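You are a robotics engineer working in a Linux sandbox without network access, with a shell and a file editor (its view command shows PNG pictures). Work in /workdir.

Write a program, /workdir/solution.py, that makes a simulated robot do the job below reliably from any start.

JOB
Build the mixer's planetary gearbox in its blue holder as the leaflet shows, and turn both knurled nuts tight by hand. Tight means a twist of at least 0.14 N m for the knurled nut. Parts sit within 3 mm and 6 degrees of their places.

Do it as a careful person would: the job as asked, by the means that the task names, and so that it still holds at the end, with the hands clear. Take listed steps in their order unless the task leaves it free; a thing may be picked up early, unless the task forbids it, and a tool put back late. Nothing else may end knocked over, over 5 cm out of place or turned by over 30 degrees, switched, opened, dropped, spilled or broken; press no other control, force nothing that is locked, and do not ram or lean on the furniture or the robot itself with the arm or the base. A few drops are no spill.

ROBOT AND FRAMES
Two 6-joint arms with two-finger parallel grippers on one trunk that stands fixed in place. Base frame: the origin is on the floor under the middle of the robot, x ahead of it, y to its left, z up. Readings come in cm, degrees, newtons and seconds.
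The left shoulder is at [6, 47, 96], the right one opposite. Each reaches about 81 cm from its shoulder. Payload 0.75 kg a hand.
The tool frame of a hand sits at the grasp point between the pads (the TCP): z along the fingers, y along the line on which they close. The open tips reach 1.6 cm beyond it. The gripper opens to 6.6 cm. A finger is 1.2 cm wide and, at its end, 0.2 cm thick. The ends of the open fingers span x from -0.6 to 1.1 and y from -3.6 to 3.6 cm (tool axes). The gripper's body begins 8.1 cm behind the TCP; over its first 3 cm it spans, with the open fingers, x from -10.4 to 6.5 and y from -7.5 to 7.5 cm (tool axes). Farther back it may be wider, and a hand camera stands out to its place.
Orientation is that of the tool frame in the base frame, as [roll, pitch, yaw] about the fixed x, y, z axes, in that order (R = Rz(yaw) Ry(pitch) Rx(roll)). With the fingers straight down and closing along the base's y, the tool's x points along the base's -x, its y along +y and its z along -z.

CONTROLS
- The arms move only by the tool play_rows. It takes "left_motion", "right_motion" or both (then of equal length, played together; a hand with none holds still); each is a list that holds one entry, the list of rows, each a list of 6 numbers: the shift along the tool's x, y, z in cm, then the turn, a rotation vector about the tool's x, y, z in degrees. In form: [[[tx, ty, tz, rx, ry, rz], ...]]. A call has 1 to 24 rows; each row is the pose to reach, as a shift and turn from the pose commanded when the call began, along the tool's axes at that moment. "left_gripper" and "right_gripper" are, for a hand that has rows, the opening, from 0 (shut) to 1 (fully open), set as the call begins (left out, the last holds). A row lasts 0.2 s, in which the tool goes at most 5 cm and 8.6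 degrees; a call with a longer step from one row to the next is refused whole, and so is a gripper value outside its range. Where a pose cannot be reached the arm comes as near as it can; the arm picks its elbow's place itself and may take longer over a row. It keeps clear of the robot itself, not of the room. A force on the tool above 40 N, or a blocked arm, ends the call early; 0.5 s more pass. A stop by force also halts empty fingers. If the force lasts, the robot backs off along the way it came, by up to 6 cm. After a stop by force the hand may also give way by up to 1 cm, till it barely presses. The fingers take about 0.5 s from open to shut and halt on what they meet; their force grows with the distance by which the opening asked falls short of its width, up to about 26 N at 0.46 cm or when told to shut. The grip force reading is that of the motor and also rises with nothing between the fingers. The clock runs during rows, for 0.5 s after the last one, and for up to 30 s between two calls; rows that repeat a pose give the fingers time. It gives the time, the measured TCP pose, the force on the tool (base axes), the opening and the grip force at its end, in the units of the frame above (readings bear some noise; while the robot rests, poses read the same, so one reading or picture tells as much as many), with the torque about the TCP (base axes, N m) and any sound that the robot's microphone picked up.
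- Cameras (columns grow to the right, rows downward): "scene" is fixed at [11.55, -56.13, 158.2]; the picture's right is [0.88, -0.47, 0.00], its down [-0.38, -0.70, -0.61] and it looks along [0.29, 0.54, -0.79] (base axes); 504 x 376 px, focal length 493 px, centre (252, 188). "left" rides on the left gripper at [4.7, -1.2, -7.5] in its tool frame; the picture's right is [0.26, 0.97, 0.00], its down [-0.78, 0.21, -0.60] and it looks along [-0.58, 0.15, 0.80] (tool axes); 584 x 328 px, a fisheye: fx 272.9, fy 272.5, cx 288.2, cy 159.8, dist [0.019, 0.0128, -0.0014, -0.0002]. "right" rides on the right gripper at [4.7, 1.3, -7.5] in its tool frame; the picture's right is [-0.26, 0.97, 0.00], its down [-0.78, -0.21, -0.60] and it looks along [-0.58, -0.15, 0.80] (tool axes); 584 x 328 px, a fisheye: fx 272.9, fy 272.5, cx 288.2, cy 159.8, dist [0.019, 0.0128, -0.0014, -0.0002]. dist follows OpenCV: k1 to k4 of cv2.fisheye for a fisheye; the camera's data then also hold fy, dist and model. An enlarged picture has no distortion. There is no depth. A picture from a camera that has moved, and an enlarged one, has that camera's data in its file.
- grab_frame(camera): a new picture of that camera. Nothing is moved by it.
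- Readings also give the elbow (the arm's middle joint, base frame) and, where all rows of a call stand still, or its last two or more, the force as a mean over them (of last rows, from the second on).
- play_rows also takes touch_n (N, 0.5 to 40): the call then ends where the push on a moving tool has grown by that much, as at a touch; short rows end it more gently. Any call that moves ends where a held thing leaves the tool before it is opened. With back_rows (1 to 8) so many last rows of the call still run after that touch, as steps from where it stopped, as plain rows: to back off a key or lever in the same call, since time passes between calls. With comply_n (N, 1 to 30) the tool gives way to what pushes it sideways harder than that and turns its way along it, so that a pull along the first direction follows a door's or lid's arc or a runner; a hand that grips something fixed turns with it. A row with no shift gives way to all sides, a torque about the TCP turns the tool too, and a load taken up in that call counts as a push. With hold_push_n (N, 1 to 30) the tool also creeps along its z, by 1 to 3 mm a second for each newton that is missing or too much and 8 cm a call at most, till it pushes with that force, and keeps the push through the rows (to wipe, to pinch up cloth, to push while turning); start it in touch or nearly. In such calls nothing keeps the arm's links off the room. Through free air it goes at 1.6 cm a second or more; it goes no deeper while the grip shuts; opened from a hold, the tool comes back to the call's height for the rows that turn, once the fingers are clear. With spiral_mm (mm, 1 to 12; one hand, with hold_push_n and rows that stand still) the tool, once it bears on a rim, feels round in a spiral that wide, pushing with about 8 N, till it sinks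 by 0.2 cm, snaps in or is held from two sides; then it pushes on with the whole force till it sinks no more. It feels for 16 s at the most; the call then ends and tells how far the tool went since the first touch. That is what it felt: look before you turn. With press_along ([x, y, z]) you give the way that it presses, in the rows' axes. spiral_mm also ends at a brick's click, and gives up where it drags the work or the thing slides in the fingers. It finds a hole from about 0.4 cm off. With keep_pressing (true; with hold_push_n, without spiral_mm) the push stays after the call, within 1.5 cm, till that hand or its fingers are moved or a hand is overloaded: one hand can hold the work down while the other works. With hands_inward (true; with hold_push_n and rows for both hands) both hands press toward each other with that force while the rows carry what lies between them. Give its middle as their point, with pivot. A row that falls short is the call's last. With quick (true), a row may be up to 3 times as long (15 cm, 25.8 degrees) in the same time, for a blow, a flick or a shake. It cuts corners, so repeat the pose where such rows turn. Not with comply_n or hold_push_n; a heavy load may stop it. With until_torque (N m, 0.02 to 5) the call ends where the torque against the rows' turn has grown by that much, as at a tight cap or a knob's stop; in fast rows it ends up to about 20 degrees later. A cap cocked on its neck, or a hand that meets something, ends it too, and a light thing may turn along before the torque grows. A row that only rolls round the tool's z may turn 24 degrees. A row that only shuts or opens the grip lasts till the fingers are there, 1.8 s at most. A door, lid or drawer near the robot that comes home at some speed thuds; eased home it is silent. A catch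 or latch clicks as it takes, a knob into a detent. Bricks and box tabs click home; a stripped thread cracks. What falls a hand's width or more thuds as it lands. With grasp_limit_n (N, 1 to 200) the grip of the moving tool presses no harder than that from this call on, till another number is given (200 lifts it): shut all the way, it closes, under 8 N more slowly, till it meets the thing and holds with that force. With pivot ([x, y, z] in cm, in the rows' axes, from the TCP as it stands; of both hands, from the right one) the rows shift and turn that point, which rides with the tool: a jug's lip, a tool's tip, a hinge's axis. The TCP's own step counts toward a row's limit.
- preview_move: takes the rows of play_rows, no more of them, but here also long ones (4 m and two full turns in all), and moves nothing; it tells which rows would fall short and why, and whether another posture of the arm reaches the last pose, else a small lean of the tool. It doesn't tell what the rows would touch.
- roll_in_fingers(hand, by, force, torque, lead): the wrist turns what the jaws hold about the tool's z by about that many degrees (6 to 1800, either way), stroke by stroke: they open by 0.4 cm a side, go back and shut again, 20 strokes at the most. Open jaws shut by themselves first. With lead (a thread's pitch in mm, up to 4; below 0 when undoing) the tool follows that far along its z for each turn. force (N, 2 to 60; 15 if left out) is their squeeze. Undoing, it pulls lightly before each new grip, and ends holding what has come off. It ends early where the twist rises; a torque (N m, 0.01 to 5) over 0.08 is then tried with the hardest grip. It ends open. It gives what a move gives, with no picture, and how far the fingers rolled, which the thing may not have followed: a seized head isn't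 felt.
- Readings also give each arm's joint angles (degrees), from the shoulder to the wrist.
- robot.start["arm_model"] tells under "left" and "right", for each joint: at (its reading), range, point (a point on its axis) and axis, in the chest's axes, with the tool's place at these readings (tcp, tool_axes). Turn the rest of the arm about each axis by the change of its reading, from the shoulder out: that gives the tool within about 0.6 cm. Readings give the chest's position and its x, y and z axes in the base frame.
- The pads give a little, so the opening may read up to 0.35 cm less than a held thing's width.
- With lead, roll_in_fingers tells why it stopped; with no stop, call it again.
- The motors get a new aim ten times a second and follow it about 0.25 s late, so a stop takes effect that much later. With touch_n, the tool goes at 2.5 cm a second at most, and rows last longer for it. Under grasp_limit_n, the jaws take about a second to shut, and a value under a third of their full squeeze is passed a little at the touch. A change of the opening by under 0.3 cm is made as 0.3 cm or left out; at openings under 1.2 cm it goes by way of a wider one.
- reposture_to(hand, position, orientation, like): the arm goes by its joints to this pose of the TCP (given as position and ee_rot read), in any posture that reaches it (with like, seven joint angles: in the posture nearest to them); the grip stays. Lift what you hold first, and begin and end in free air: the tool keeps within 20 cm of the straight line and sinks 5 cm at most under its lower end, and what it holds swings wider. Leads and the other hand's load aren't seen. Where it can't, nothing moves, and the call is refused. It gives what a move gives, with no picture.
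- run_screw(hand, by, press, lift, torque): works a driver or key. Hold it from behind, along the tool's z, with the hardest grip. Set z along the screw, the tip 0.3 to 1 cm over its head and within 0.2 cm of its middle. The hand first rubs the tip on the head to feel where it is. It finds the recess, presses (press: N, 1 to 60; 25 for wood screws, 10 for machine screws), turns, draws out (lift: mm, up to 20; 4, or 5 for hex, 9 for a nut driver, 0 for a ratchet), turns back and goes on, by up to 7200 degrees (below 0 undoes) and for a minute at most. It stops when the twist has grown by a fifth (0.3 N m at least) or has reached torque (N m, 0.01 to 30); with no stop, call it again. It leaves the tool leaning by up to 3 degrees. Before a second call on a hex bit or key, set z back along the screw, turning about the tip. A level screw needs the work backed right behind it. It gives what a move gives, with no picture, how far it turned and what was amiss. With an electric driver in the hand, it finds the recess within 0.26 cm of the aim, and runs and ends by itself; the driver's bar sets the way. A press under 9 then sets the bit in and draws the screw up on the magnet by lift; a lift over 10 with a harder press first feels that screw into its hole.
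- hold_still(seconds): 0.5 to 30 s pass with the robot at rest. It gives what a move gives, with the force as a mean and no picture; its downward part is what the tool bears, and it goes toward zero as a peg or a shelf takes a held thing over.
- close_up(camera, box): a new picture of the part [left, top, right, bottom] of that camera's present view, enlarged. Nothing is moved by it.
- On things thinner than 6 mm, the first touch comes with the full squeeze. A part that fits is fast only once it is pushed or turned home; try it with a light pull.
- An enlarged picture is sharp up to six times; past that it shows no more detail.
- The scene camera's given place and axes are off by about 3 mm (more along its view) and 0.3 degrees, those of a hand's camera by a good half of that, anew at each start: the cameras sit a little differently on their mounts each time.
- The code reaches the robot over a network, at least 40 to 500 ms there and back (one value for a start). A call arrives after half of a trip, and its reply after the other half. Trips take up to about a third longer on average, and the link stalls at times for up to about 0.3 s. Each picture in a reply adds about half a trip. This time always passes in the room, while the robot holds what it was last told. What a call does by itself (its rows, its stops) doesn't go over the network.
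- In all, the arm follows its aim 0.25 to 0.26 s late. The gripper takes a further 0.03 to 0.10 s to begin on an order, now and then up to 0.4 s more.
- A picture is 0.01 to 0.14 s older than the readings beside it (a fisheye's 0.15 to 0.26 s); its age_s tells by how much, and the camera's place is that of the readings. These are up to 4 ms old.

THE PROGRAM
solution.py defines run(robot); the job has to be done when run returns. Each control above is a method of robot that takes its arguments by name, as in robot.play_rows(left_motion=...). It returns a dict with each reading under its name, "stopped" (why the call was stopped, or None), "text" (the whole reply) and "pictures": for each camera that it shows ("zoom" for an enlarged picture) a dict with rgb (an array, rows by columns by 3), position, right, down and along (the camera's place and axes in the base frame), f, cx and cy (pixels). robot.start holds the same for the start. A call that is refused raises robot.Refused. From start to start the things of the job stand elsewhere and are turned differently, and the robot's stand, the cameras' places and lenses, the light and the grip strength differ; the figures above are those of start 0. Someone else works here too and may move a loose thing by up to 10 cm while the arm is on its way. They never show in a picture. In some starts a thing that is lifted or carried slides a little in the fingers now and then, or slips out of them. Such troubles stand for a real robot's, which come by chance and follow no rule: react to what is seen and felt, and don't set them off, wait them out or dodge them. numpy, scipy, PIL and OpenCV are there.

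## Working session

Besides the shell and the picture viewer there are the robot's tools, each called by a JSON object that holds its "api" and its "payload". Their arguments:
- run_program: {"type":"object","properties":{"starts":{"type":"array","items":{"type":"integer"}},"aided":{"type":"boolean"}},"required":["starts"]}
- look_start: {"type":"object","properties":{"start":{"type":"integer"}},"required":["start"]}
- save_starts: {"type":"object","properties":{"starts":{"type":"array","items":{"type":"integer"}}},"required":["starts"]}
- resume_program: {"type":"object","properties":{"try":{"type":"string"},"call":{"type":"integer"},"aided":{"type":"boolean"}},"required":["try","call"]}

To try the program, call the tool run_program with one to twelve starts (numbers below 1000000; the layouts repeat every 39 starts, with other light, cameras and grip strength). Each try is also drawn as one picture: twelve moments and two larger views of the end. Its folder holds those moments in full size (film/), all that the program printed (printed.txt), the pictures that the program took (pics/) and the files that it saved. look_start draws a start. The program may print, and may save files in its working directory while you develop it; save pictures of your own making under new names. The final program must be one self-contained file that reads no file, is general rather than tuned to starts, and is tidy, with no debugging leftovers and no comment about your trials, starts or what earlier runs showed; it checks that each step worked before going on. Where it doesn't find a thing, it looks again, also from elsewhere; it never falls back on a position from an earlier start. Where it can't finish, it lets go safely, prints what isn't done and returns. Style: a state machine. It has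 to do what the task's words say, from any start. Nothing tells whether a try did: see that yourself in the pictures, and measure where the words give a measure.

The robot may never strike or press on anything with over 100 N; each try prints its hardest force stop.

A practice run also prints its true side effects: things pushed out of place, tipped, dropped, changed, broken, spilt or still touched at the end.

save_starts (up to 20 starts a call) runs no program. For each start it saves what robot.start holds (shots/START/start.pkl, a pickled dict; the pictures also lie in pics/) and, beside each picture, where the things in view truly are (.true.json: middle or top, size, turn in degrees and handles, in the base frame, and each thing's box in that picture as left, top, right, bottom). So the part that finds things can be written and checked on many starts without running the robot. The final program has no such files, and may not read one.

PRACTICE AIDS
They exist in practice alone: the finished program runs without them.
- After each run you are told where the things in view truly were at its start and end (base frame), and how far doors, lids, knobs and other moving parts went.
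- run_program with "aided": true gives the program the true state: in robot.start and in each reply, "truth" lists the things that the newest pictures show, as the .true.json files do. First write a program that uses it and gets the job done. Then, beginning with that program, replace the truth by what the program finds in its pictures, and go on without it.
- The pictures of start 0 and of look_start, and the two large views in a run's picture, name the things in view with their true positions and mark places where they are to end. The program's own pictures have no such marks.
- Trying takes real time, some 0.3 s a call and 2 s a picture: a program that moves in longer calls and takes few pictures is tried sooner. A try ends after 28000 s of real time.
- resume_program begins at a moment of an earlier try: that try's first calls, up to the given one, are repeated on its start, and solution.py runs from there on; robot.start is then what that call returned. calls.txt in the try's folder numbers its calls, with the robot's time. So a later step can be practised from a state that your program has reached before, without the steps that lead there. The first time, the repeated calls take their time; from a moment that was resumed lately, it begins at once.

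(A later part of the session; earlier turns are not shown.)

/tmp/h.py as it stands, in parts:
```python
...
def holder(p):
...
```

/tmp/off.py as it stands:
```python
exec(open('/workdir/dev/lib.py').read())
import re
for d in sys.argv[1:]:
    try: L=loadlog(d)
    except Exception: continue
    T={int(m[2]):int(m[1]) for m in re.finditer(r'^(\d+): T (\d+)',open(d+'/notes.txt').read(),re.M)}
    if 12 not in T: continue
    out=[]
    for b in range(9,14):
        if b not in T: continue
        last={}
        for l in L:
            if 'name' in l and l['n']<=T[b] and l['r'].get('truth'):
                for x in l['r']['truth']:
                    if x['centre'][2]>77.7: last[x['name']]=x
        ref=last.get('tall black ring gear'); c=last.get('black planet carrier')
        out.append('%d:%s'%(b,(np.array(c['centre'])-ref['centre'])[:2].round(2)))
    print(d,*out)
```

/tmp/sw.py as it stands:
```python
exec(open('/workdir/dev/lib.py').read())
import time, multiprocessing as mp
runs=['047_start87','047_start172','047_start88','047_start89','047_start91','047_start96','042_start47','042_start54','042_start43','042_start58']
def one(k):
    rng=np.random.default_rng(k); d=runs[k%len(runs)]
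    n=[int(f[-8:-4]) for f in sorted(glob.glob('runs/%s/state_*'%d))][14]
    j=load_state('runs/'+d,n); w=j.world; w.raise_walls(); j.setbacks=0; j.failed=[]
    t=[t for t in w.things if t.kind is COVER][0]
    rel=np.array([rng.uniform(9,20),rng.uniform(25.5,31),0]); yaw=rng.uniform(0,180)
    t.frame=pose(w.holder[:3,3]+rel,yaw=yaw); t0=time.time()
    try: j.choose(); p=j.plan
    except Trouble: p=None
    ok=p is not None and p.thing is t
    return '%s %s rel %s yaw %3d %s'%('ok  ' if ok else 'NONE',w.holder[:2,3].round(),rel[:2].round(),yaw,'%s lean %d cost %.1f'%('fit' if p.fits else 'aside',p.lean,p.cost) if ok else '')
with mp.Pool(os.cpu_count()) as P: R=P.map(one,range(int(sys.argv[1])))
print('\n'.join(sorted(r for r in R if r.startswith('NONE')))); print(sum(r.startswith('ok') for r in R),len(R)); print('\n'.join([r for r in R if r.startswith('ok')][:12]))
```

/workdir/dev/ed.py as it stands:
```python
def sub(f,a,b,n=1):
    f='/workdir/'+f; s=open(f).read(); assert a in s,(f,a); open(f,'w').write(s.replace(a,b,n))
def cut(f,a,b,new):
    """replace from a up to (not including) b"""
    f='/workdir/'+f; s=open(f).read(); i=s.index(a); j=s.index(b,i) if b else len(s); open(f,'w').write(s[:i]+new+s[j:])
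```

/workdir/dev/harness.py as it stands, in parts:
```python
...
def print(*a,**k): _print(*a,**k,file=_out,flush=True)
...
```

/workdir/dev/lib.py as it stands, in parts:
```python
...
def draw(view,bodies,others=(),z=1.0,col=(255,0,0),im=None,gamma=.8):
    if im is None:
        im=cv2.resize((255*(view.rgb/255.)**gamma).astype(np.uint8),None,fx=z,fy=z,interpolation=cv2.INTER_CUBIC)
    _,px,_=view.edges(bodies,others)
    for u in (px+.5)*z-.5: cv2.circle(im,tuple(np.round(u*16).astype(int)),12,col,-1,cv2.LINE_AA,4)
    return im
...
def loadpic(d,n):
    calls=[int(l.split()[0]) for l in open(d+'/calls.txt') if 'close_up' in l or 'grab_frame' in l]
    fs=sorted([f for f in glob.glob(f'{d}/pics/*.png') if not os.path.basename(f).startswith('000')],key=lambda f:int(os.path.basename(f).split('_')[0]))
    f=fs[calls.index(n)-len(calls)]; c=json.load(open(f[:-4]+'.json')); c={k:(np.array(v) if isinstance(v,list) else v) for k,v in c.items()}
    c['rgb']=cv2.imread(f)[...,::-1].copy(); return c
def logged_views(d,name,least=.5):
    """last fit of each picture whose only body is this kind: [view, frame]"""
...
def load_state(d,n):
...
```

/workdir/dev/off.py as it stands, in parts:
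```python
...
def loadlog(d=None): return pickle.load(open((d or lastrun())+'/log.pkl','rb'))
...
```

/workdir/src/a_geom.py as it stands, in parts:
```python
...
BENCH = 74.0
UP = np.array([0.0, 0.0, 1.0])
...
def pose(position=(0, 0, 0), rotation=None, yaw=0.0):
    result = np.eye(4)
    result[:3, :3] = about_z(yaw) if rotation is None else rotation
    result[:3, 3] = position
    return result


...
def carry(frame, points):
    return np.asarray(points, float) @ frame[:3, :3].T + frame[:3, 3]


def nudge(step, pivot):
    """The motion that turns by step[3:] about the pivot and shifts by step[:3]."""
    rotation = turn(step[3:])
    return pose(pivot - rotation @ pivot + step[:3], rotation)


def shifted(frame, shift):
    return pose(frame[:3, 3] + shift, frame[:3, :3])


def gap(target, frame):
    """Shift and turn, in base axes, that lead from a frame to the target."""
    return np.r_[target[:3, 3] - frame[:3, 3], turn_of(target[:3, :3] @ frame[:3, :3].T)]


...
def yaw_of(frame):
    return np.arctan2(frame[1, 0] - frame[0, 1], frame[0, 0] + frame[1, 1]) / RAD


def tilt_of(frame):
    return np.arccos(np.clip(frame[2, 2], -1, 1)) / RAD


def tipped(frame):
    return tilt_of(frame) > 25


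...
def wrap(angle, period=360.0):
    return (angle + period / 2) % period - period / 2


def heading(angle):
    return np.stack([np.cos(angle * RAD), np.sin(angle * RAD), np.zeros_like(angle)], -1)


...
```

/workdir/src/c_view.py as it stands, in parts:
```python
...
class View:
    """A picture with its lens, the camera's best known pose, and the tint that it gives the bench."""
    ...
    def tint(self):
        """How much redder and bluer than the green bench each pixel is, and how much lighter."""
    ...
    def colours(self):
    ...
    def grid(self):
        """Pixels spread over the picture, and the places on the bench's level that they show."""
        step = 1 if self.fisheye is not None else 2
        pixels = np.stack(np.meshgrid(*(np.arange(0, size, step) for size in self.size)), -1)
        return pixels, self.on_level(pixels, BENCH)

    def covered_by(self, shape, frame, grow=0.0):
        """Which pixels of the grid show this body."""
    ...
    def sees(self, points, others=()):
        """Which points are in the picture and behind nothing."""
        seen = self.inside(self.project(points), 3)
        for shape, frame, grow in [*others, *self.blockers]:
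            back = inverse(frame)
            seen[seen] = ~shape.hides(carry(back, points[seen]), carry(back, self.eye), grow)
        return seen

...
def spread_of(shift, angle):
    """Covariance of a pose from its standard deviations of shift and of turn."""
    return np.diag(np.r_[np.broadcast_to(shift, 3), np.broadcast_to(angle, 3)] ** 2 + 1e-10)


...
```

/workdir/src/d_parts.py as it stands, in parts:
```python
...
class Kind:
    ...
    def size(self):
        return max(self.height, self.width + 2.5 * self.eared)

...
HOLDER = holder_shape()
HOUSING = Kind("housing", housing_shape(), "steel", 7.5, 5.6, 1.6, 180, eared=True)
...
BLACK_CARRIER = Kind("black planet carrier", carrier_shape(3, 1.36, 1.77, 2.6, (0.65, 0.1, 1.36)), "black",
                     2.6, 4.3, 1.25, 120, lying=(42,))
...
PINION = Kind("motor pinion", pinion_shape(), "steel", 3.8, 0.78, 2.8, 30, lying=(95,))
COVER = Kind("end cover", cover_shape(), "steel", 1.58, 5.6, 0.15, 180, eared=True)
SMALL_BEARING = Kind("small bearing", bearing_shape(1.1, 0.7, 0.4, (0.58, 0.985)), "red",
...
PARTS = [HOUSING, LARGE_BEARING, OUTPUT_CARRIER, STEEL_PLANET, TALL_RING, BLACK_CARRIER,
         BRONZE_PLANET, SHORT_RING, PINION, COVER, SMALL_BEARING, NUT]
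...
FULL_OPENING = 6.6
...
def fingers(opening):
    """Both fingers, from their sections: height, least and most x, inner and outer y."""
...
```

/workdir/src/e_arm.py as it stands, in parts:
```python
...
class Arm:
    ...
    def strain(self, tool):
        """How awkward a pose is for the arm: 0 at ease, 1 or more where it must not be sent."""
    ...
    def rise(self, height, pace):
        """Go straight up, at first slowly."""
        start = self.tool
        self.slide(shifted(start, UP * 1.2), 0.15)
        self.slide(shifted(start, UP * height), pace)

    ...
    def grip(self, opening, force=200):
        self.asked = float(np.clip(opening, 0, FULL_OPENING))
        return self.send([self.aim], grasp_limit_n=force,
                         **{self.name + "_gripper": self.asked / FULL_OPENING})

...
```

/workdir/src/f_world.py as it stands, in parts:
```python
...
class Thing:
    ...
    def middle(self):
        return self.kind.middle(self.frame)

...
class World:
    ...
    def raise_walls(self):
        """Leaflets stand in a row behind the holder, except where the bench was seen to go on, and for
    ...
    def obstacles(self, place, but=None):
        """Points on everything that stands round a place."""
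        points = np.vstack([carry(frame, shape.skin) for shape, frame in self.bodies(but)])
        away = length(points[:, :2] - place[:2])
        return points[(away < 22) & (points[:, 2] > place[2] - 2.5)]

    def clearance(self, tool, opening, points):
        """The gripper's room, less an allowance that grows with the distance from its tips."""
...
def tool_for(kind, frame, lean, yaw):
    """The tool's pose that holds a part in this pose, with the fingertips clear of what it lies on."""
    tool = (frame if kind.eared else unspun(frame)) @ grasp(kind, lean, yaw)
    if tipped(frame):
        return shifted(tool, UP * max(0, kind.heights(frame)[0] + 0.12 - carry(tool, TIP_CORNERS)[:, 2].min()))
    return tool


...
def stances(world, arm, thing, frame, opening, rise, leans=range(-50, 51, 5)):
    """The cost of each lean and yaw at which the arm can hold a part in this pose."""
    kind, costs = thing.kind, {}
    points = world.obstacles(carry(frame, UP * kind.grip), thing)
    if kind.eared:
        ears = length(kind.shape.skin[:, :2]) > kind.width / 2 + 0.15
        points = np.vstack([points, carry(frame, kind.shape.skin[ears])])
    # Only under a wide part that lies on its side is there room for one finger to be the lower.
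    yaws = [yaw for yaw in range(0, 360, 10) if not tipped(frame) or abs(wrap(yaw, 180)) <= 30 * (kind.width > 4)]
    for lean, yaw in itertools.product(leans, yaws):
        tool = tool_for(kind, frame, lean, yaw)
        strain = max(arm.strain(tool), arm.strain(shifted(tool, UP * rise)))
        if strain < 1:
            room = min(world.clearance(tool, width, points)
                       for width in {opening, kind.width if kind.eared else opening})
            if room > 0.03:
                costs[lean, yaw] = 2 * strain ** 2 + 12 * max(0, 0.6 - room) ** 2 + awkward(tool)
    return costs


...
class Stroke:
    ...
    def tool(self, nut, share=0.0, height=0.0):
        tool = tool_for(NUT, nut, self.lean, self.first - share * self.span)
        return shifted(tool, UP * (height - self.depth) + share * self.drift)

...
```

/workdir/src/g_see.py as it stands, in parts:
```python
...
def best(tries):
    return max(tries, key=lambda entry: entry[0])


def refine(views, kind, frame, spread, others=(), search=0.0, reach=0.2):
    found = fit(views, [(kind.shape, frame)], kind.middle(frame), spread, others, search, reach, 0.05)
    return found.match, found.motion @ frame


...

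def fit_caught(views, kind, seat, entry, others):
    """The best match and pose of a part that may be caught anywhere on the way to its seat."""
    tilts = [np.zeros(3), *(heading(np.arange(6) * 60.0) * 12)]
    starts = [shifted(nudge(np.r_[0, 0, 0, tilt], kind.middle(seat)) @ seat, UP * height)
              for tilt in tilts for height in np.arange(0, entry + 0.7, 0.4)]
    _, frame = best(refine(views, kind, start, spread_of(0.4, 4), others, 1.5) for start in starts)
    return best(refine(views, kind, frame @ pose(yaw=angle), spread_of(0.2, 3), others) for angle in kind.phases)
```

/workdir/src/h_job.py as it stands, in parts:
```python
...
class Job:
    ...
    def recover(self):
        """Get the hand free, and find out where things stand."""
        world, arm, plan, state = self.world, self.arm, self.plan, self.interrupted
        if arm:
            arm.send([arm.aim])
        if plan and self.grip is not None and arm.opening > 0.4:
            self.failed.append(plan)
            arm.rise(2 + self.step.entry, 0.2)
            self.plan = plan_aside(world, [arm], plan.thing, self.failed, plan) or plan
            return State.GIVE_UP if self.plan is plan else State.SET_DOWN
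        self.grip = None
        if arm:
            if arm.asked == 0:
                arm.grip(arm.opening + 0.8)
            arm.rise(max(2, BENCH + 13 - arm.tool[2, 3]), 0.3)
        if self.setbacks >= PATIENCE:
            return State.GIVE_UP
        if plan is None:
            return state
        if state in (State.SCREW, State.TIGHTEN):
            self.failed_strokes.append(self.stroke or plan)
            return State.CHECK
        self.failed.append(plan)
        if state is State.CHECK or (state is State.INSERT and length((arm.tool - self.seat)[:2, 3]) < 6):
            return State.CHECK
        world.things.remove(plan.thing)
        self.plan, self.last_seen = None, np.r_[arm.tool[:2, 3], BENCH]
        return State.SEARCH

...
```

View /workdir/v/a.png

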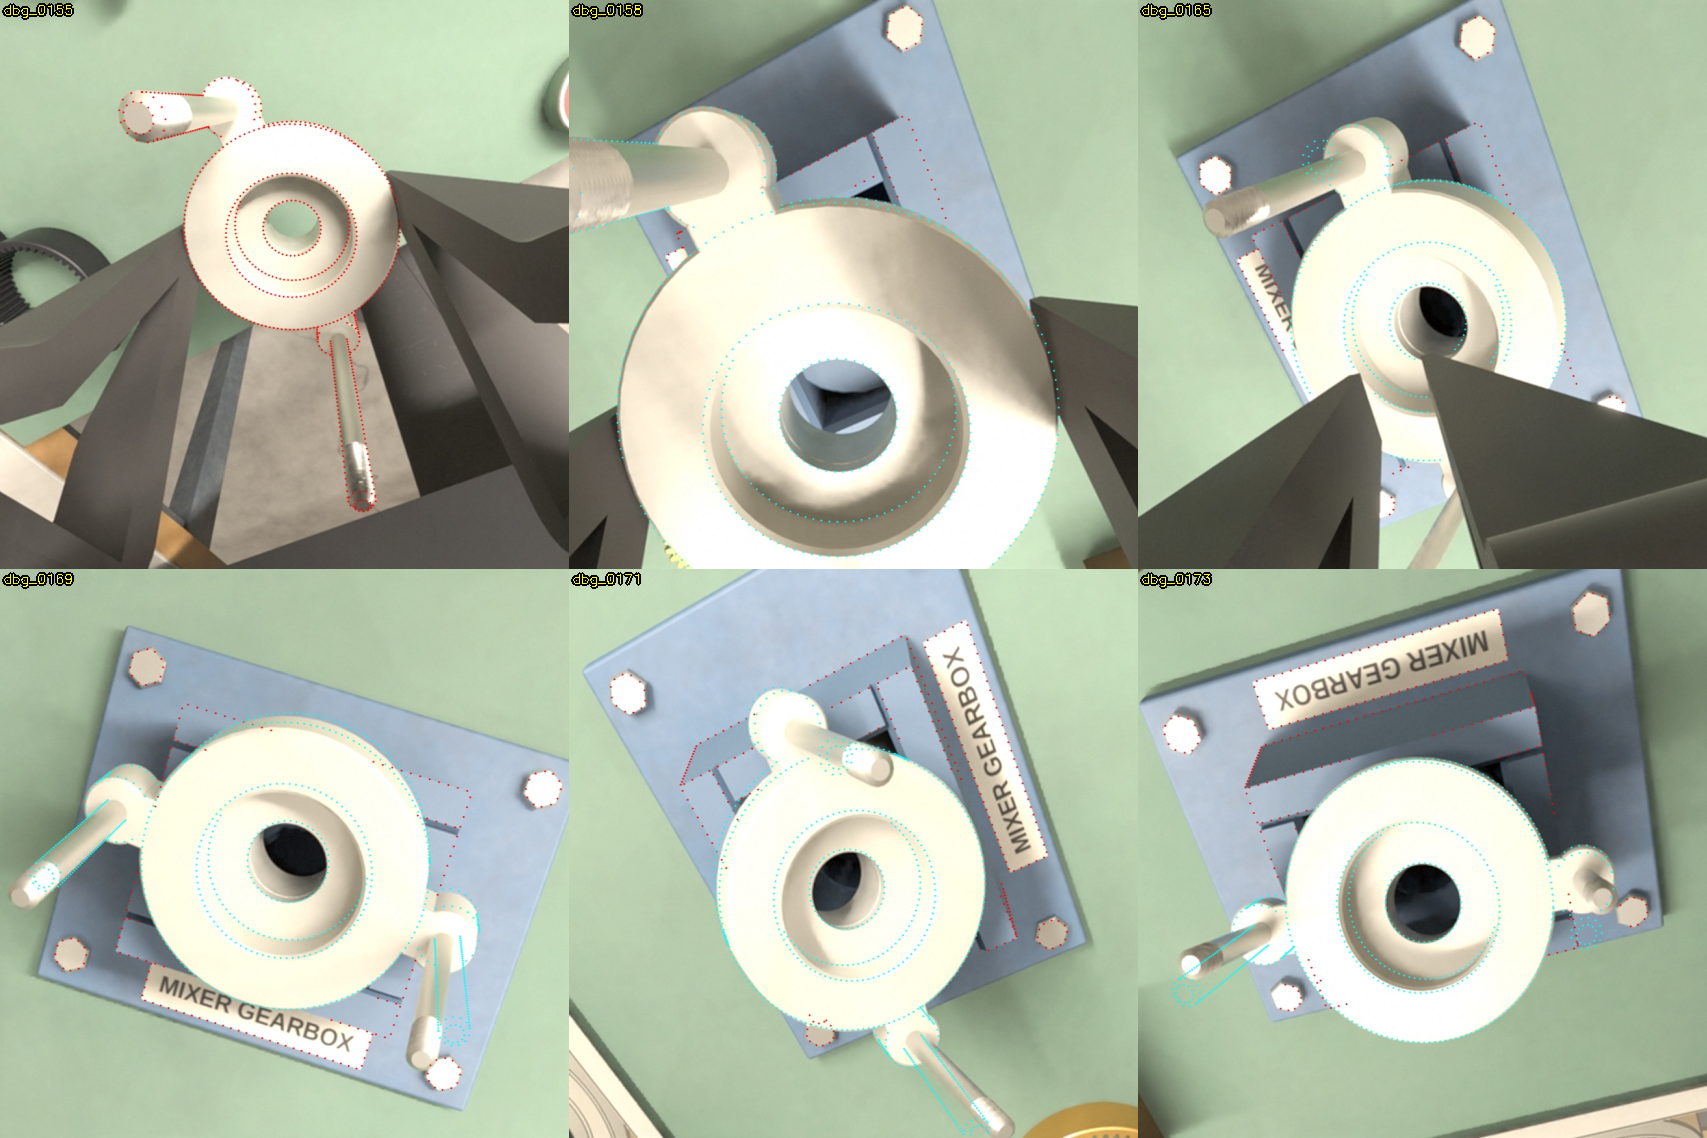

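```bash
cd /workdir; cat src/a_geom.py; sed -n 1,138p src/b_shape.py | grep -n "def \|class " 
```

```text
import collections
import contextlib
import enum
import functools
import itertools
import math
from dataclasses import dataclass, field, replace

import cv2
import numpy as np
from scipy import ndimage
from scipy.optimize import least_squares, nnls
from scipy.spatial import ConvexHull
from scipy.spatial.transform import Rotation

# ----------------------------------------------------------------------------------------------
# Frames. Lengths are in cm, angles in degrees, poses are 4 x 4 matrices.
# ----------------------------------------------------------------------------------------------

RAD = np.pi / 180
BENCH = 74.0
UP = np.array([0.0, 0.0, 1.0])


def turn(vector):
    return cv2.Rodrigues(np.asarray(vector, float) * RAD)[0]


def turn_of(matrix):
    return Rotation.from_matrix(matrix).as_rotvec(degrees=True)


def about_y(angle):
    cos, sin = math.cos(angle * RAD), math.sin(angle * RAD)
    return np.array([[cos, 0, sin], [0, 1, 0], [-sin, 0, cos]])


def about_z(angle):
    cos, sin = math.cos(angle * RAD), math.sin(angle * RAD)
    return np.array([[cos, -sin, 0], [sin, cos, 0], [0, 0, 1]])


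def pose(position=(0, 0, 0), rotation=None, yaw=0.0):
    result = np.eye(4)
    result[:3, :3] = about_z(yaw) if rotation is None else rotation
    result[:3, 3] = position
    return result


def inverse(frame):
    return pose(-frame[:3, :3].T @ frame[:3, 3], frame[:3, :3].T)


def carry(frame, points):
    return np.asarray(points, float) @ frame[:3, :3].T + frame[:3, 3]


def nudge(step, pivot):
    """The motion that turns by step[3:] about the pivot and shifts by step[:3]."""
    rotation = turn(step[3:])
    return pose(pivot - rotation @ pivot + step[:3], rotation)


def shifted(frame, shift):
    return pose(frame[:3, 3] + shift, frame[:3, :3])


def gap(target, frame):
    """Shift and turn, in base axes, that lead from a frame to the target."""
    return np.r_[target[:3, 3] - frame[:3, 3], turn_of(target[:3, :3] @ frame[:3, :3].T)]


def between(start, end, share):
    step = gap(end, start) * share
    return pose(start[:3, 3] + step[:3], turn(step[3:]) @ start[:3, :3])


def yaw_of(frame):
    return np.arctan2(frame[1, 0] - frame[0, 1], frame[0, 0] + frame[1, 1]) / RAD


def tilt_of(frame):
    return np.arccos(np.clip(frame[2, 2], -1, 1)) / RAD


def tipped(frame):
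    return tilt_of(frame) > 25


def tilted_to(frame, tilt, pivot):
    """The frame with another tilt in the same direction."""
    axis = unit(np.cross(UP, frame[:3, 2]))
    return nudge(np.r_[0, 0, 0, axis * (tilt - tilt_of(frame))], pivot) @ frame


def unspun(frame):
    """The frame spun about its z till its y is level, or for an upright one, along the base's."""
    axis = frame[:3, 2]
    side = unit(np.cross(UP, axis) if tipped(frame) else np.cross(axis, (1, 0, 0)))
    return pose(frame[:3, 3], np.stack([np.cross(side, axis), side, axis], 1))


def wrap(angle, period=360.0):
    return (angle + period / 2) % period - period / 2


def heading(angle):
    return np.stack([np.cos(angle * RAD), np.sin(angle * RAD), np.zeros_like(angle)], -1)


def length(vector):
    return np.linalg.norm(vector, axis=-1)


def unit(vector):
    return vector / (length(vector)[..., None] + 1e-12)


6:class Shape:
7:    def __init__(self, spacing=0.12):
16:    def add(self, points, tangents):
21:    def line(self, start, end):
27:    def outline(self, corners, z):
32:    def circle(self, radius, z, at=(0, 0), angles=None):
38:    def barrel(self, radius, low, high, at=(0, 0)):
45:    def tube(self, radius, low, high, bore=0.0, at=(0, 0)):
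49:    def drum(self, radius, low, high, bore=0.0):
53:    def pin(self, radius, low, high, at=(0, 0)):
58:    def teeth(self, count, tip, root, z):
67:    def hull(self, corners):
72:    def box(self, xs, ys, zs):
76:    def skin(self):
90:    def edges(self, eye):
103:    def hides(self, points, eye, grow):
125:    def distance(self, points):
```

```bash
cd /workdir; cat > /tmp/fc.py <<'P'
exec(open('/workdir/dev/lib.py').read())
import time
d='runs/047_start84'
obs={o[0].n:o[0] for o in logged_views(d,'HOUSING',0) if o[0].n in (165,169,171,173)}
j=load_state(d,88); H=j.world.holder
for v in obs.values(): v.blockers=[b for b in v.blockers if b[0] is not HOLDER and not any(b[0] is k.shape for k in PARTS)]
others=[(HOLDER,H,0.02)]
seat=pose(carry(H,(0,0,2.4)),yaw=yaw_of(H)+180)
views=[obs[n] for n in (169,171,173)]
kind=HOUSING
t0=time.time(); m,f=fit_caught(views,kind,seat,1.2,others); print('%.2f'%m,gap(f,seat),kind.middle(f)-H[:3,3],tilt_of(f),'%.1fs'%(time.time()-t0))
for k in range(4):
    m,f=refine(views,kind,f,spread_of(0.4,4),others,reach=0.4); print('%.2f'%m,gap(f,seat),tilt_of(f))
ims=[]
for v in views:
    m,g=refine([v],kind,f,spread_of(0.3,2),others,reach=0.3); print(v.n,'%.2f'%m,gap(g,f),tilt_of(g)); ims.append(draw(v,[(kind.shape,f)],others))
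cv2.imwrite('v/a.png',np.hstack(ims)[...,::-1])
P
python3 /tmp/fc.py
```

```text
0.34 [  0.64   0.1    0.63   4.42 -13.3   -3.37] [-0.23 -0.16  6.67] 14.011097633163965 2.1s
0.48 [  0.74   0.04   0.73   2.28 -17.8   -4.65] 17.937210492690784
0.62 [  0.79  -0.01   0.77   0.75 -19.49  -4.56] 19.500880264861216
0.62 [  0.79  -0.01   0.77   0.75 -19.49  -4.56] 19.502165917640863
0.62 [  0.79  -0.01   0.77   0.75 -19.49  -4.56] 19.5012112821832
169 0.69 [-0.01  0.01 -0.08  0.14 -0.05 -0.14] 19.549332745450148
171 0.66 [ 0.01  0.04 -0.06  0.02  0.03 -0.14] 19.471632784054677
173 0.75 [ 0.07 -0.03 -0.14  0.07 -0.01 -0.18] 19.515438188450485
```

```bash
cd /workdir; python3 - <<'P'
exec(open('dev/ed.py').read())
cut('src/g_see.py','def fit_caught',None,'''def fit_caught(views, kind, seat, entry, others):
    """The best match and pose of a part that may be caught anywhere on the way to its seat."""
    def tried(frame, *searches):
        for search in searches:
            match, frame = refine(views, kind, frame, spread_of(0.4, 4), others, search, 0.4)
        return match, frame

    tilts = [np.zeros(3), *(heading(np.arange(6) * 60.0) * 12), *(heading(np.arange(8) * 45.0) * 25)]
    tries = [tried(shifted(nudge(np.r_[0, 0, 0, tilt], carry(seat, UP * kind.grip)) @ seat, UP * height), 1.5)
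             for tilt in tilts for height in np.arange(0, entry + 0.7, 0.5)]
    _, frame = best(tried(frame, 0, 0, 0) for _, frame in sorted(tries, key=lambda entry: -entry[0])[:8])
    return best(refine(views, kind, frame @ pose(yaw=angle), spread_of(0.2, 3), others) for angle in kind.phases)
''')
sub('src/f_world.py','''    yaws = [yaw for yaw in range(0, 360, 10) if not tipped(frame) or abs(wrap(yaw, 180)) <= 30 * (kind.width > 4)]
''','''    yaws = [yaw for yaw in range(0, 360, 10)
            if kind.eared or not tipped(frame) or abs(wrap(yaw, 180)) <= 30 * (kind.width > 4)]
''')
sub('src/h_job.py','''            arm.rise(max(2, BENCH + 13 - arm.tool[2, 3]), 0.3)
''','''            arm.rise(max(2, BENCH + 13 - arm.tool[2, 3]), 0.3)
            arm.grip(FULL_OPENING)
''')
sub('src/d_parts.py','''"steel", 1.58, 5.6, 0.15, 180, eared=True)''','''"steel", 1.58, 2.94, 0.85, 180, eared=True)''')
sub('src/d_parts.py','''        return max(self.height, self.width + 2.5 * self.eared)''','''        return 8.1 if self.eared else max(self.height, self.width)''')
P
python3 /tmp/fc.py | head -2; sed -n '/^43: fingers/,/^159: STOCK/p' runs/047_start96/notes.txt | grep -a "block\|black pl" | cut -c1-150 | head -50
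```

```text
0.62 [  0.79  -0.01   0.76   0.71 -19.51  -4.51] [-0.46 -0.01  6.7 ] 19.517981336677583 5.6s
0.62 [  0.79  -0.01   0.77   0.75 -19.49  -4.55] 19.501096402238105
47: block 0.80 300 9.33
47: block 0.80 300 7.39
53: block 0.74 314 12.18
53: block 0.66 313 8.64
54:   ident 4.9 black planet carrier:0/0.78/0.00 output carrier:1/0.30/0.00 motor pinion:0/0.23/0.00
63: block 0.59 174 9.31
64:   ident 3.7 black planet carrier:0/0.34/0.00 output carrier:0/0.32/0.00 motor pinion:0/0.29/0.00
69:   ident 5.5 output carrier:0/0.86/3.08 steel planet:0/0.29/0.00 black planet carrier:1/0.25/0.00
77: block 0.33 201 11.36
78:   ident 5.8 steel planet:0/0.39/0.00 black planet carrier:0/0.28/0.00 housing:0/0.26/0.00
90: lacking ['black planet carrier']
95:   ident 5.8 black planet carrier:36/0.32/0.00 black planet carrier:38/0.30/0.00 black planet carrier:35/0.24/0.00
97:   ident 4.8 black planet carrier:35/0.33/0.00 black planet carrier:38/0.30/0.00 black planet carrier:41/0.25/0.00
98: lacking ['black planet carrier']
102: block 0.77 292 9.46
102: block 0.76 292 7.47
103:   ident 5.0 black planet carrier:30/0.54/0.00 steel planet:0/0.23/0.00 output carrier:0/0.23/0.00
105: lacking ['black planet carrier']
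107: block 0.69 314 12.09
107: block 0.67 314 8.67
108:   ident 4.9 black planet carrier:0/0.75/0.00 black planet carrier:45/0.38/0.00 black planet carrier:39/0.28/0.00
110: lacking ['black planet carrier']
116: lacking ['black planet carrier']
118: block 0.56 178 9.45
123:   ident 5.5 output carrier:0/0.86/3.04 black planet carrier:41/0.33/0.00 black planet carrier:40/0.30/0.00
123: lacking ['black planet carrier']
128: lacking ['black planet carrier']
130: block 0.40 198 11.27
131:   ident 3.8 black planet carrier:36/0.35/0.00 black planet carrier:0/0.29/0.00 black planet carrier:43/0.26/0.00
133: lacking ['black planet carrier']
136:   ident 8.4 end cover:1/0.74/2.37 tall black ring gear:0/0.55/0.00 black planet carrier:40/0.31/0.00
137: lacking ['black planet carrier']
143:   ident 5.8 black planet carrier:46/0.39/0.00 black planet carrier:35/0.30/0.00 output carrier:0/0.30/0.00
143: lacking ['black planet carrier']
147:   ident 5.8 motor pinion:0/0.17/0.00 steel planet:0/0.17/0.00 black planet carrier:42/0.13/0.00
151:   ident 4.9 steel planet:0/0.29/0.00 black planet carrier:45/0.16/0.00 black planet carrier:44/0.14/0.00
153: lacking ['black planet carrier']
156: block 0.69 275 18.65
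157:   ident 5.1 black planet carrier:1/0.87/2.85 black planet carrier:37/0.56/0.00 motor pinion:0/0.28/0.00
158:   ident 5.2 black planet carrier:1/0.79/2.30 black planet carrier:26/0.67/0.00 black planet carrier:37/0.63/0.00
158:   ident 5.0 motor pinion:0/0.23/0.00 steel planet:0/0.19/0.00 black planet carrier:43/0.17/0.00
159:   ident 5.1 black planet carrier:1/0.84/2.68 black planet carrier:37/0.57/0.00 black planet carrier:37/0.26/0.00
159: STOCK [('black planet carrier', [54.9, -15.3, 76.0], 0)] 19 []
```

```bash
cd /workdir; time python3 /tmp/sw.py 60
```

```text
NONE [45.  6.] rel [19. 26.] yaw 121 
NONE [45.  6.] rel [19. 27.] yaw  45 
NONE [45.  6.] rel [19. 30.] yaw  22 
NONE [46.  6.] rel [14. 27.] yaw 129 
NONE [46.  6.] rel [18. 30.] yaw 137 
NONE [50.  1.] rel [14. 27.] yaw  12 
NONE [50.  1.] rel [17. 26.] yaw 176 
NONE [50.  1.] rel [19. 26.] yaw  49 
52 60
ok   [45.  0.] rel [16. 27.] yaw   7 fit lean -15 cost 0.3
ok   [45.  6.] rel [15. 31.] yaw  25 fit lean -30 cost 0.9
ok   [56. -4.] rel [12. 27.] yaw 146 aside lean -25 cost 2.9
ok   [50.  0.] rel [10. 27.] yaw 144 fit lean -35 cost 1.7
ok   [55.  1.] rel [19. 28.] yaw 175 fit lean -35 cost 3.8
ok   [51.  6.] rel [18. 30.] yaw  92 fit lean -25 cost 0.6
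ok   [50.  1.] rel [15. 27.] yaw  66 fit lean 45 cost 9.9
ok   [50.  6.] rel [16. 30.] yaw 139 fit lean -35 cost 1.7
ok   [46.  6.] rel [13. 31.] yaw  57 fit lean -35 cost 2.7
ok   [ 45. -10.] rel [19. 27.] yaw 108 aside lean 50 cost 6.8
ok   [45.  0.] rel [20. 27.] yaw 149 fit lean -15 cost 2.6
ok   [45.  6.] rel [10. 28.] yaw 108 fit lean -10 cost 0.3
real	0m40.070s
user	1m14.322s
sys	0m0.342s
```

```bash
cd /workdir; cat > /tmp/bc.py <<'P'
exec(open('/workdir/dev/lib.py').read())
d='runs/047_start96'
L=loadlog(d); ims=[]
for n in (54,108,157,159):
    ls=[l for l in L if l.get('fit')==n and [b[0] for b in l['bodies']]==['BLACK_CARRIER']]
    l=max(ls,key=lambda l:l['match']); v=View(loadpic(d,n),l['frame'],l['meta']['bench']); F=l['motion']@l['bodies'][0][1]
    v.blockers=[(fingers(s),f,g) for s,f,g in l['others'] if isinstance(s,float)]
    x,y=v.grid[0][v.covered_by(BLACK_CARRIER.shape,F)].T
    print(n,'%.2f'%l['match'],v.bench,{k:round(float(m[y,x].mean()),2) for k,m in v.colours.items()},np.percentile(v.tint[y,x,2],[10,25,50,75]),'seen',v.sees(carry(F,BLACK_CARRIER.shape.skin)).mean())
    ims.append(draw(v,[(BLACK_CARRIER.shape,F)],gamma=1))
cv2.imwrite('v/a.png',np.hstack(ims[:3])[...,::-1])
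P
python3 /tmp/bc.py
```

```text
54 0.78 [-0.16 -0.19  5.24] {'green': 0.0, 'blue': 0.0, 'red': 0.0, 'bronze': 0.03, 'black': 0.96} [-0.99 -0.95 -0.92 -0.85] seen 0.6587837837837838
108 0.75 [-0.16 -0.19  5.24] {'green': 0.0, 'blue': 0.0, 'red': 0.0, 'bronze': 0.03, 'black': 0.95} [-0.99 -0.95 -0.91 -0.85] seen 0.706081081081081
157 0.87 [-0.16 -0.19  5.24] {'green': 0.0, 'blue': 0.0, 'red': 0.0, 'bronze': 0.01, 'black': 0.89} [-0.79 -0.66 -0.61 -0.57] seen 1.0
159 0.84 [-0.16 -0.19  5.24] {'green': 0.0, 'blue': 0.0, 'red': 0.0, 'bronze': 0.02, 'black': 0.91} [-0.8  -0.68 -0.63 -0.58] seen 1.0
```

View /workdir/v/a.png

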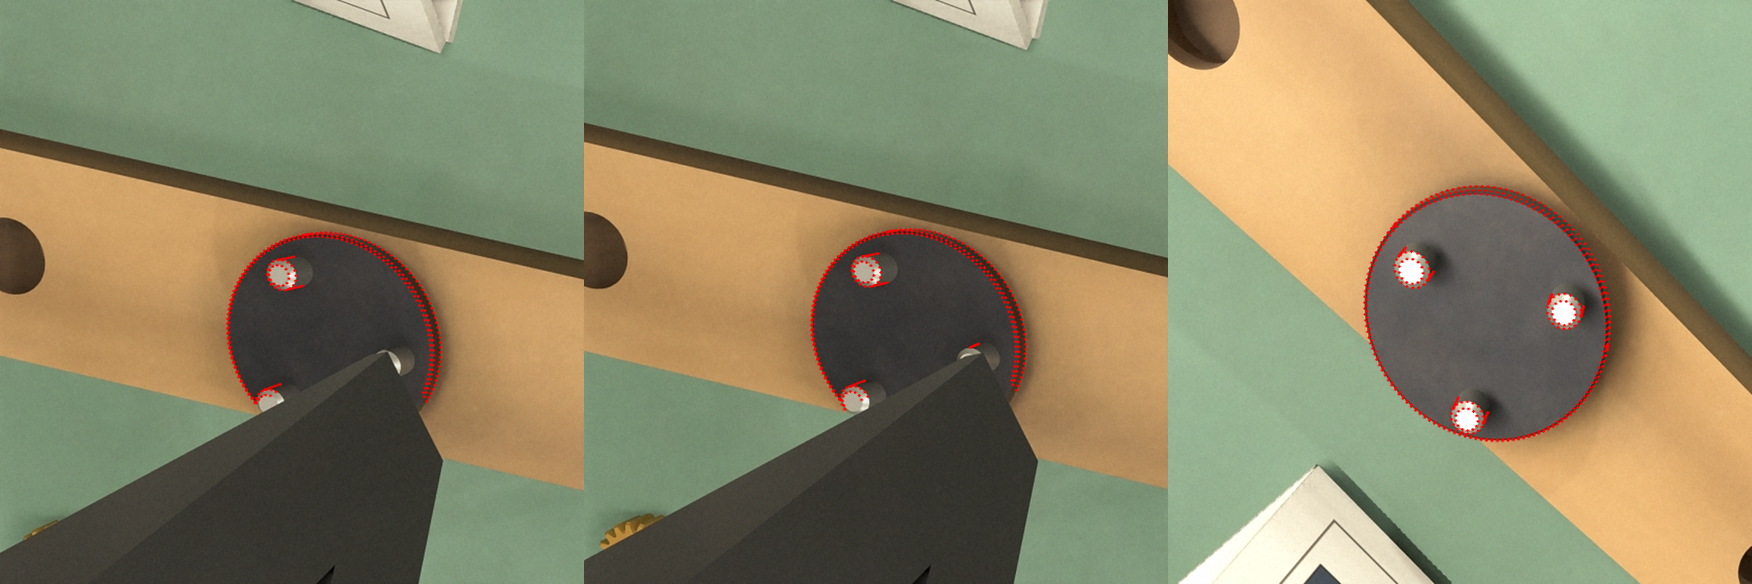

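```bash
cd /workdir; cat > /tmp/sw2.py <<'P'
exec(open('/workdir/dev/lib.py').read())
runs=['047_start87','047_start172','047_start88','047_start89','047_start91','047_start96','042_start47','042_start54','042_start43','042_start58']
for k in range(60):
    rng=np.random.default_rng(k); d=runs[k%len(runs)]
    rel=np.array([rng.uniform(9,20),rng.uniform(25.5,31),0]); yaw=rng.uniform(0,180)
    if round(yaw) not in (121,45,22,129,137,12,176,49): continue
    n=[int(f[-8:-4]) for f in sorted(glob.glob('runs/%s/state_*'%d))][14]
    j=load_state('runs/'+d,n); w=j.world; w.raise_walls()
    t=[t for t in w.things if t.kind is COVER][0]; t.frame=pose(w.holder[:3,3]+rel,yaw=yaw)
    arm=j.arms[0]; pts=w.obstacles(t.middle,t); R=[]
    for y in range(0,360,10):
        for lean in range(-50,51,5):
            tool=tool_for(COVER,t.frame,lean,y)
            if max(arm.strain(tool),arm.strain(shifted(tool,UP*5)))<1: R.append((round(w.clearance(tool,4.5,pts),2),lean,round((y+yaw)%360)))
    print(d,rel.round(1),'foot %.1f'%(w.foot-w.holder[0,3]),[(float(np.round(c[:,1].min()-w.holder[1,3],1)),float(np.round(c[:,1].max()-w.holder[1,3],1))) for c in w.leaflets.corners][1:],[(float(a),b,c) for a,b,c in sorted(R)[::-1][:4]])
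P
python3 /tmp/sw2.py
```

```text
047_start91 [19.4 28.3  0. ] foot 9.6 [(-21.0, 21.0), (39.8, 149.4)] [(0.52, 45, 346), (0.4, 40, 336), (0.36, 35, 336), (0.31, -35, 156)]
042_start58 [13.6 30.6  0. ] foot 10.0 [(-21.4, 20.6), (34.6, 159.7)] [(0.84, 50, 29), (0.82, -30, 219), (0.81, -35, 219), (0.79, -40, 209)]
047_start87 [12.1 28.   0. ] foot 9.2 [(-21.8, 20.2), (39.8, 149.7)] [(2.64, -5, 112), (2.34, -30, 172), (2.3, -25, 172), (2.28, 10, 252)]
042_start47 [14.4 26.8  0. ] foot 9.6 [(-18.2, 24.2), (39.8, 149.3)] [(-0.15, -15, 122), (-0.18, 40, 312), (-0.23, 35, 312), (-0.24, 35, 292)]
042_start54 [16.7 27.2  0. ] foot 10.0 [(-21.0, 20.6), (35.0, 144.4)] [(0.78, 40, 2), (0.77, 50, 2), (0.77, 45, 2), (0.71, -40, 182)]
047_start172 [18.9 25.9  0. ] foot 9.6 [(-21.0, 21.4), (35.0, 144.3)] [(-0.95, -30, 161), (-1.14, -30, 171), (-1.17, 30, 341), (-1.32, 50, 1)]
042_start54 [16.7 29.1  0. ] foot 10.0 [(-21.0, 20.6), (35.0, 144.4)] [(0.69, 50, 12), (0.26, -40, 182), (0.24, -35, 182), (0.23, 50, 2)]
047_start96 [15.3 28.4  0. ] foot 10.0 [(-21.0, 21.0), (39.8, 143.8)] [(1.79, -35, 177), (1.7, 35, 357), (1.68, -30, 177), (1.64, 30, 347)]
042_start47 [19.  25.9  0. ] foot 9.6 [(-18.2, 24.2), (39.8, 149.3)] [(-0.47, 40, 299), (-0.8, 45, 309), (-0.83, 45, 299), (-0.85, 40, 309)]
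```

```bash
cd /workdir; ls; wc -l src/*.py; cat mk; cat /tmp/sw.py; cat /tmp/sw2.py
```

```text
__pycache__
dev
mk
pics
runs
sheet
shots
solution.py
src
start0
tile.py
v
   118 src/a_geom.py
   138 src/b_shape.py
   279 src/c_view.py
   199 src/d_parts.py
   287 src/e_arm.py
   377 src/f_world.py
   171 src/g_see.py
   147 src/g_sort.py
   657 src/h_job.py
  2373 total
#!/bin/sh
# mk [dev modules]   (R=run:call resumes from that checkpoint)
cd /workdir; (for f in src/*.py; do cat $f; printf '\n\n'; done; for f in "$@"; do cat dev/$f.py; done
if [ -n "$R" ]; then python3 - <<P
import glob,base64
r,c='$R'.split(':'); f=glob.glob('runs/%s*/state_%04d.pkl'%(r,int(c)))[0]
print('RESUME=%r'%base64.b64encode(open(f,'rb').read()))
P
fi; [ -n "$U" ] && echo "UPTO=$U") > solution.py; python3 -m py_compile solution.py
exec(open('/workdir/dev/lib.py').read())
import time, multiprocessing as mp
runs=['047_start87','047_start172','047_start88','047_start89','047_start91','047_start96','042_start47','042_start54','042_start43','042_start58']
def one(k):
    rng=np.random.default_rng(k); d=runs[k%len(runs)]
    n=[int(f[-8:-4]) for f in sorted(glob.glob('runs/%s/state_*'%d))][14]
    j=load_state('runs/'+d,n); w=j.world; w.raise_walls(); j.setbacks=0; j.failed=[]
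    t=[t for t in w.things if t.kind is COVER][0]
    rel=np.array([rng.uniform(9,20),rng.uniform(25.5,31),0]); yaw=rng.uniform(0,180)
    t.frame=pose(w.holder[:3,3]+rel,yaw=yaw); t0=time.time()
    try: j.choose(); p=j.plan
    except Trouble: p=None
    ok=p is not None and p.thing is t
    return '%s %s rel %s yaw %3d %s'%('ok  ' if ok else 'NONE',w.holder[:2,3].round(),rel[:2].round(),yaw,'%s lean %d cost %.1f'%('fit' if p.fits else 'aside',p.lean,p.cost) if ok else '')
with mp.Pool(os.cpu_count()) as P: R=P.map(one,range(int(sys.argv[1])))
print('\n'.join(sorted(r for r in R if r.startswith('NONE')))); print(sum(r.startswith('ok') for r in R),len(R)); print('\n'.join([r for r in R if r.startswith('ok')][:12]))
exec(open('/workdir/dev/lib.py').read())
runs=['047_start87','047_start172','047_start88','047_start89','047_start91','047_start96','042_start47','042_start54','042_start43','042_start58']
for k in range(60):
    rng=np.random.default_rng(k); d=runs[k%len(runs)]
    rel=np.array([rng.uniform(9,20),rng.uniform(25.5,31),0]); yaw=rng.uniform(0,180)
    if round(yaw) not in (121,45,22,129,137,12,176,49): continue
    n=[int(f[-8:-4]) for f in sorted(glob.glob('runs/%s/state_*'%d))][14]
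    j=load_state('runs/'+d,n); w=j.world; w.raise_walls()
    t=[t for t in w.things if t.kind is COVER][0]; t.frame=pose(w.holder[:3,3]+rel,yaw=yaw)
    arm=j.arms[0]; pts=w.obstacles(t.middle,t); R=[]
    for y in range(0,360,10):
        for lean in range(-50,51,5):
            tool=tool_for(COVER,t.frame,lean,y)
            if max(arm.strain(tool),arm.strain(shifted(tool,UP*5)))<1: R.append((round(w.clearance(tool,4.5,pts),2),lean,round((y+yaw)%360)))
    print(d,rel.round(1),'foot %.1f'%(w.foot-w.holder[0,3]),[(float(np.round(c[:,1].min()-w.holder[1,3],1)),float(np.round(c[:,1].max()-w.holder[1,3],1))) for c in w.leaflets.corners][1:],[(float(a),b,c) for a,b,c in sorted(R)[::-1][:4]])
```

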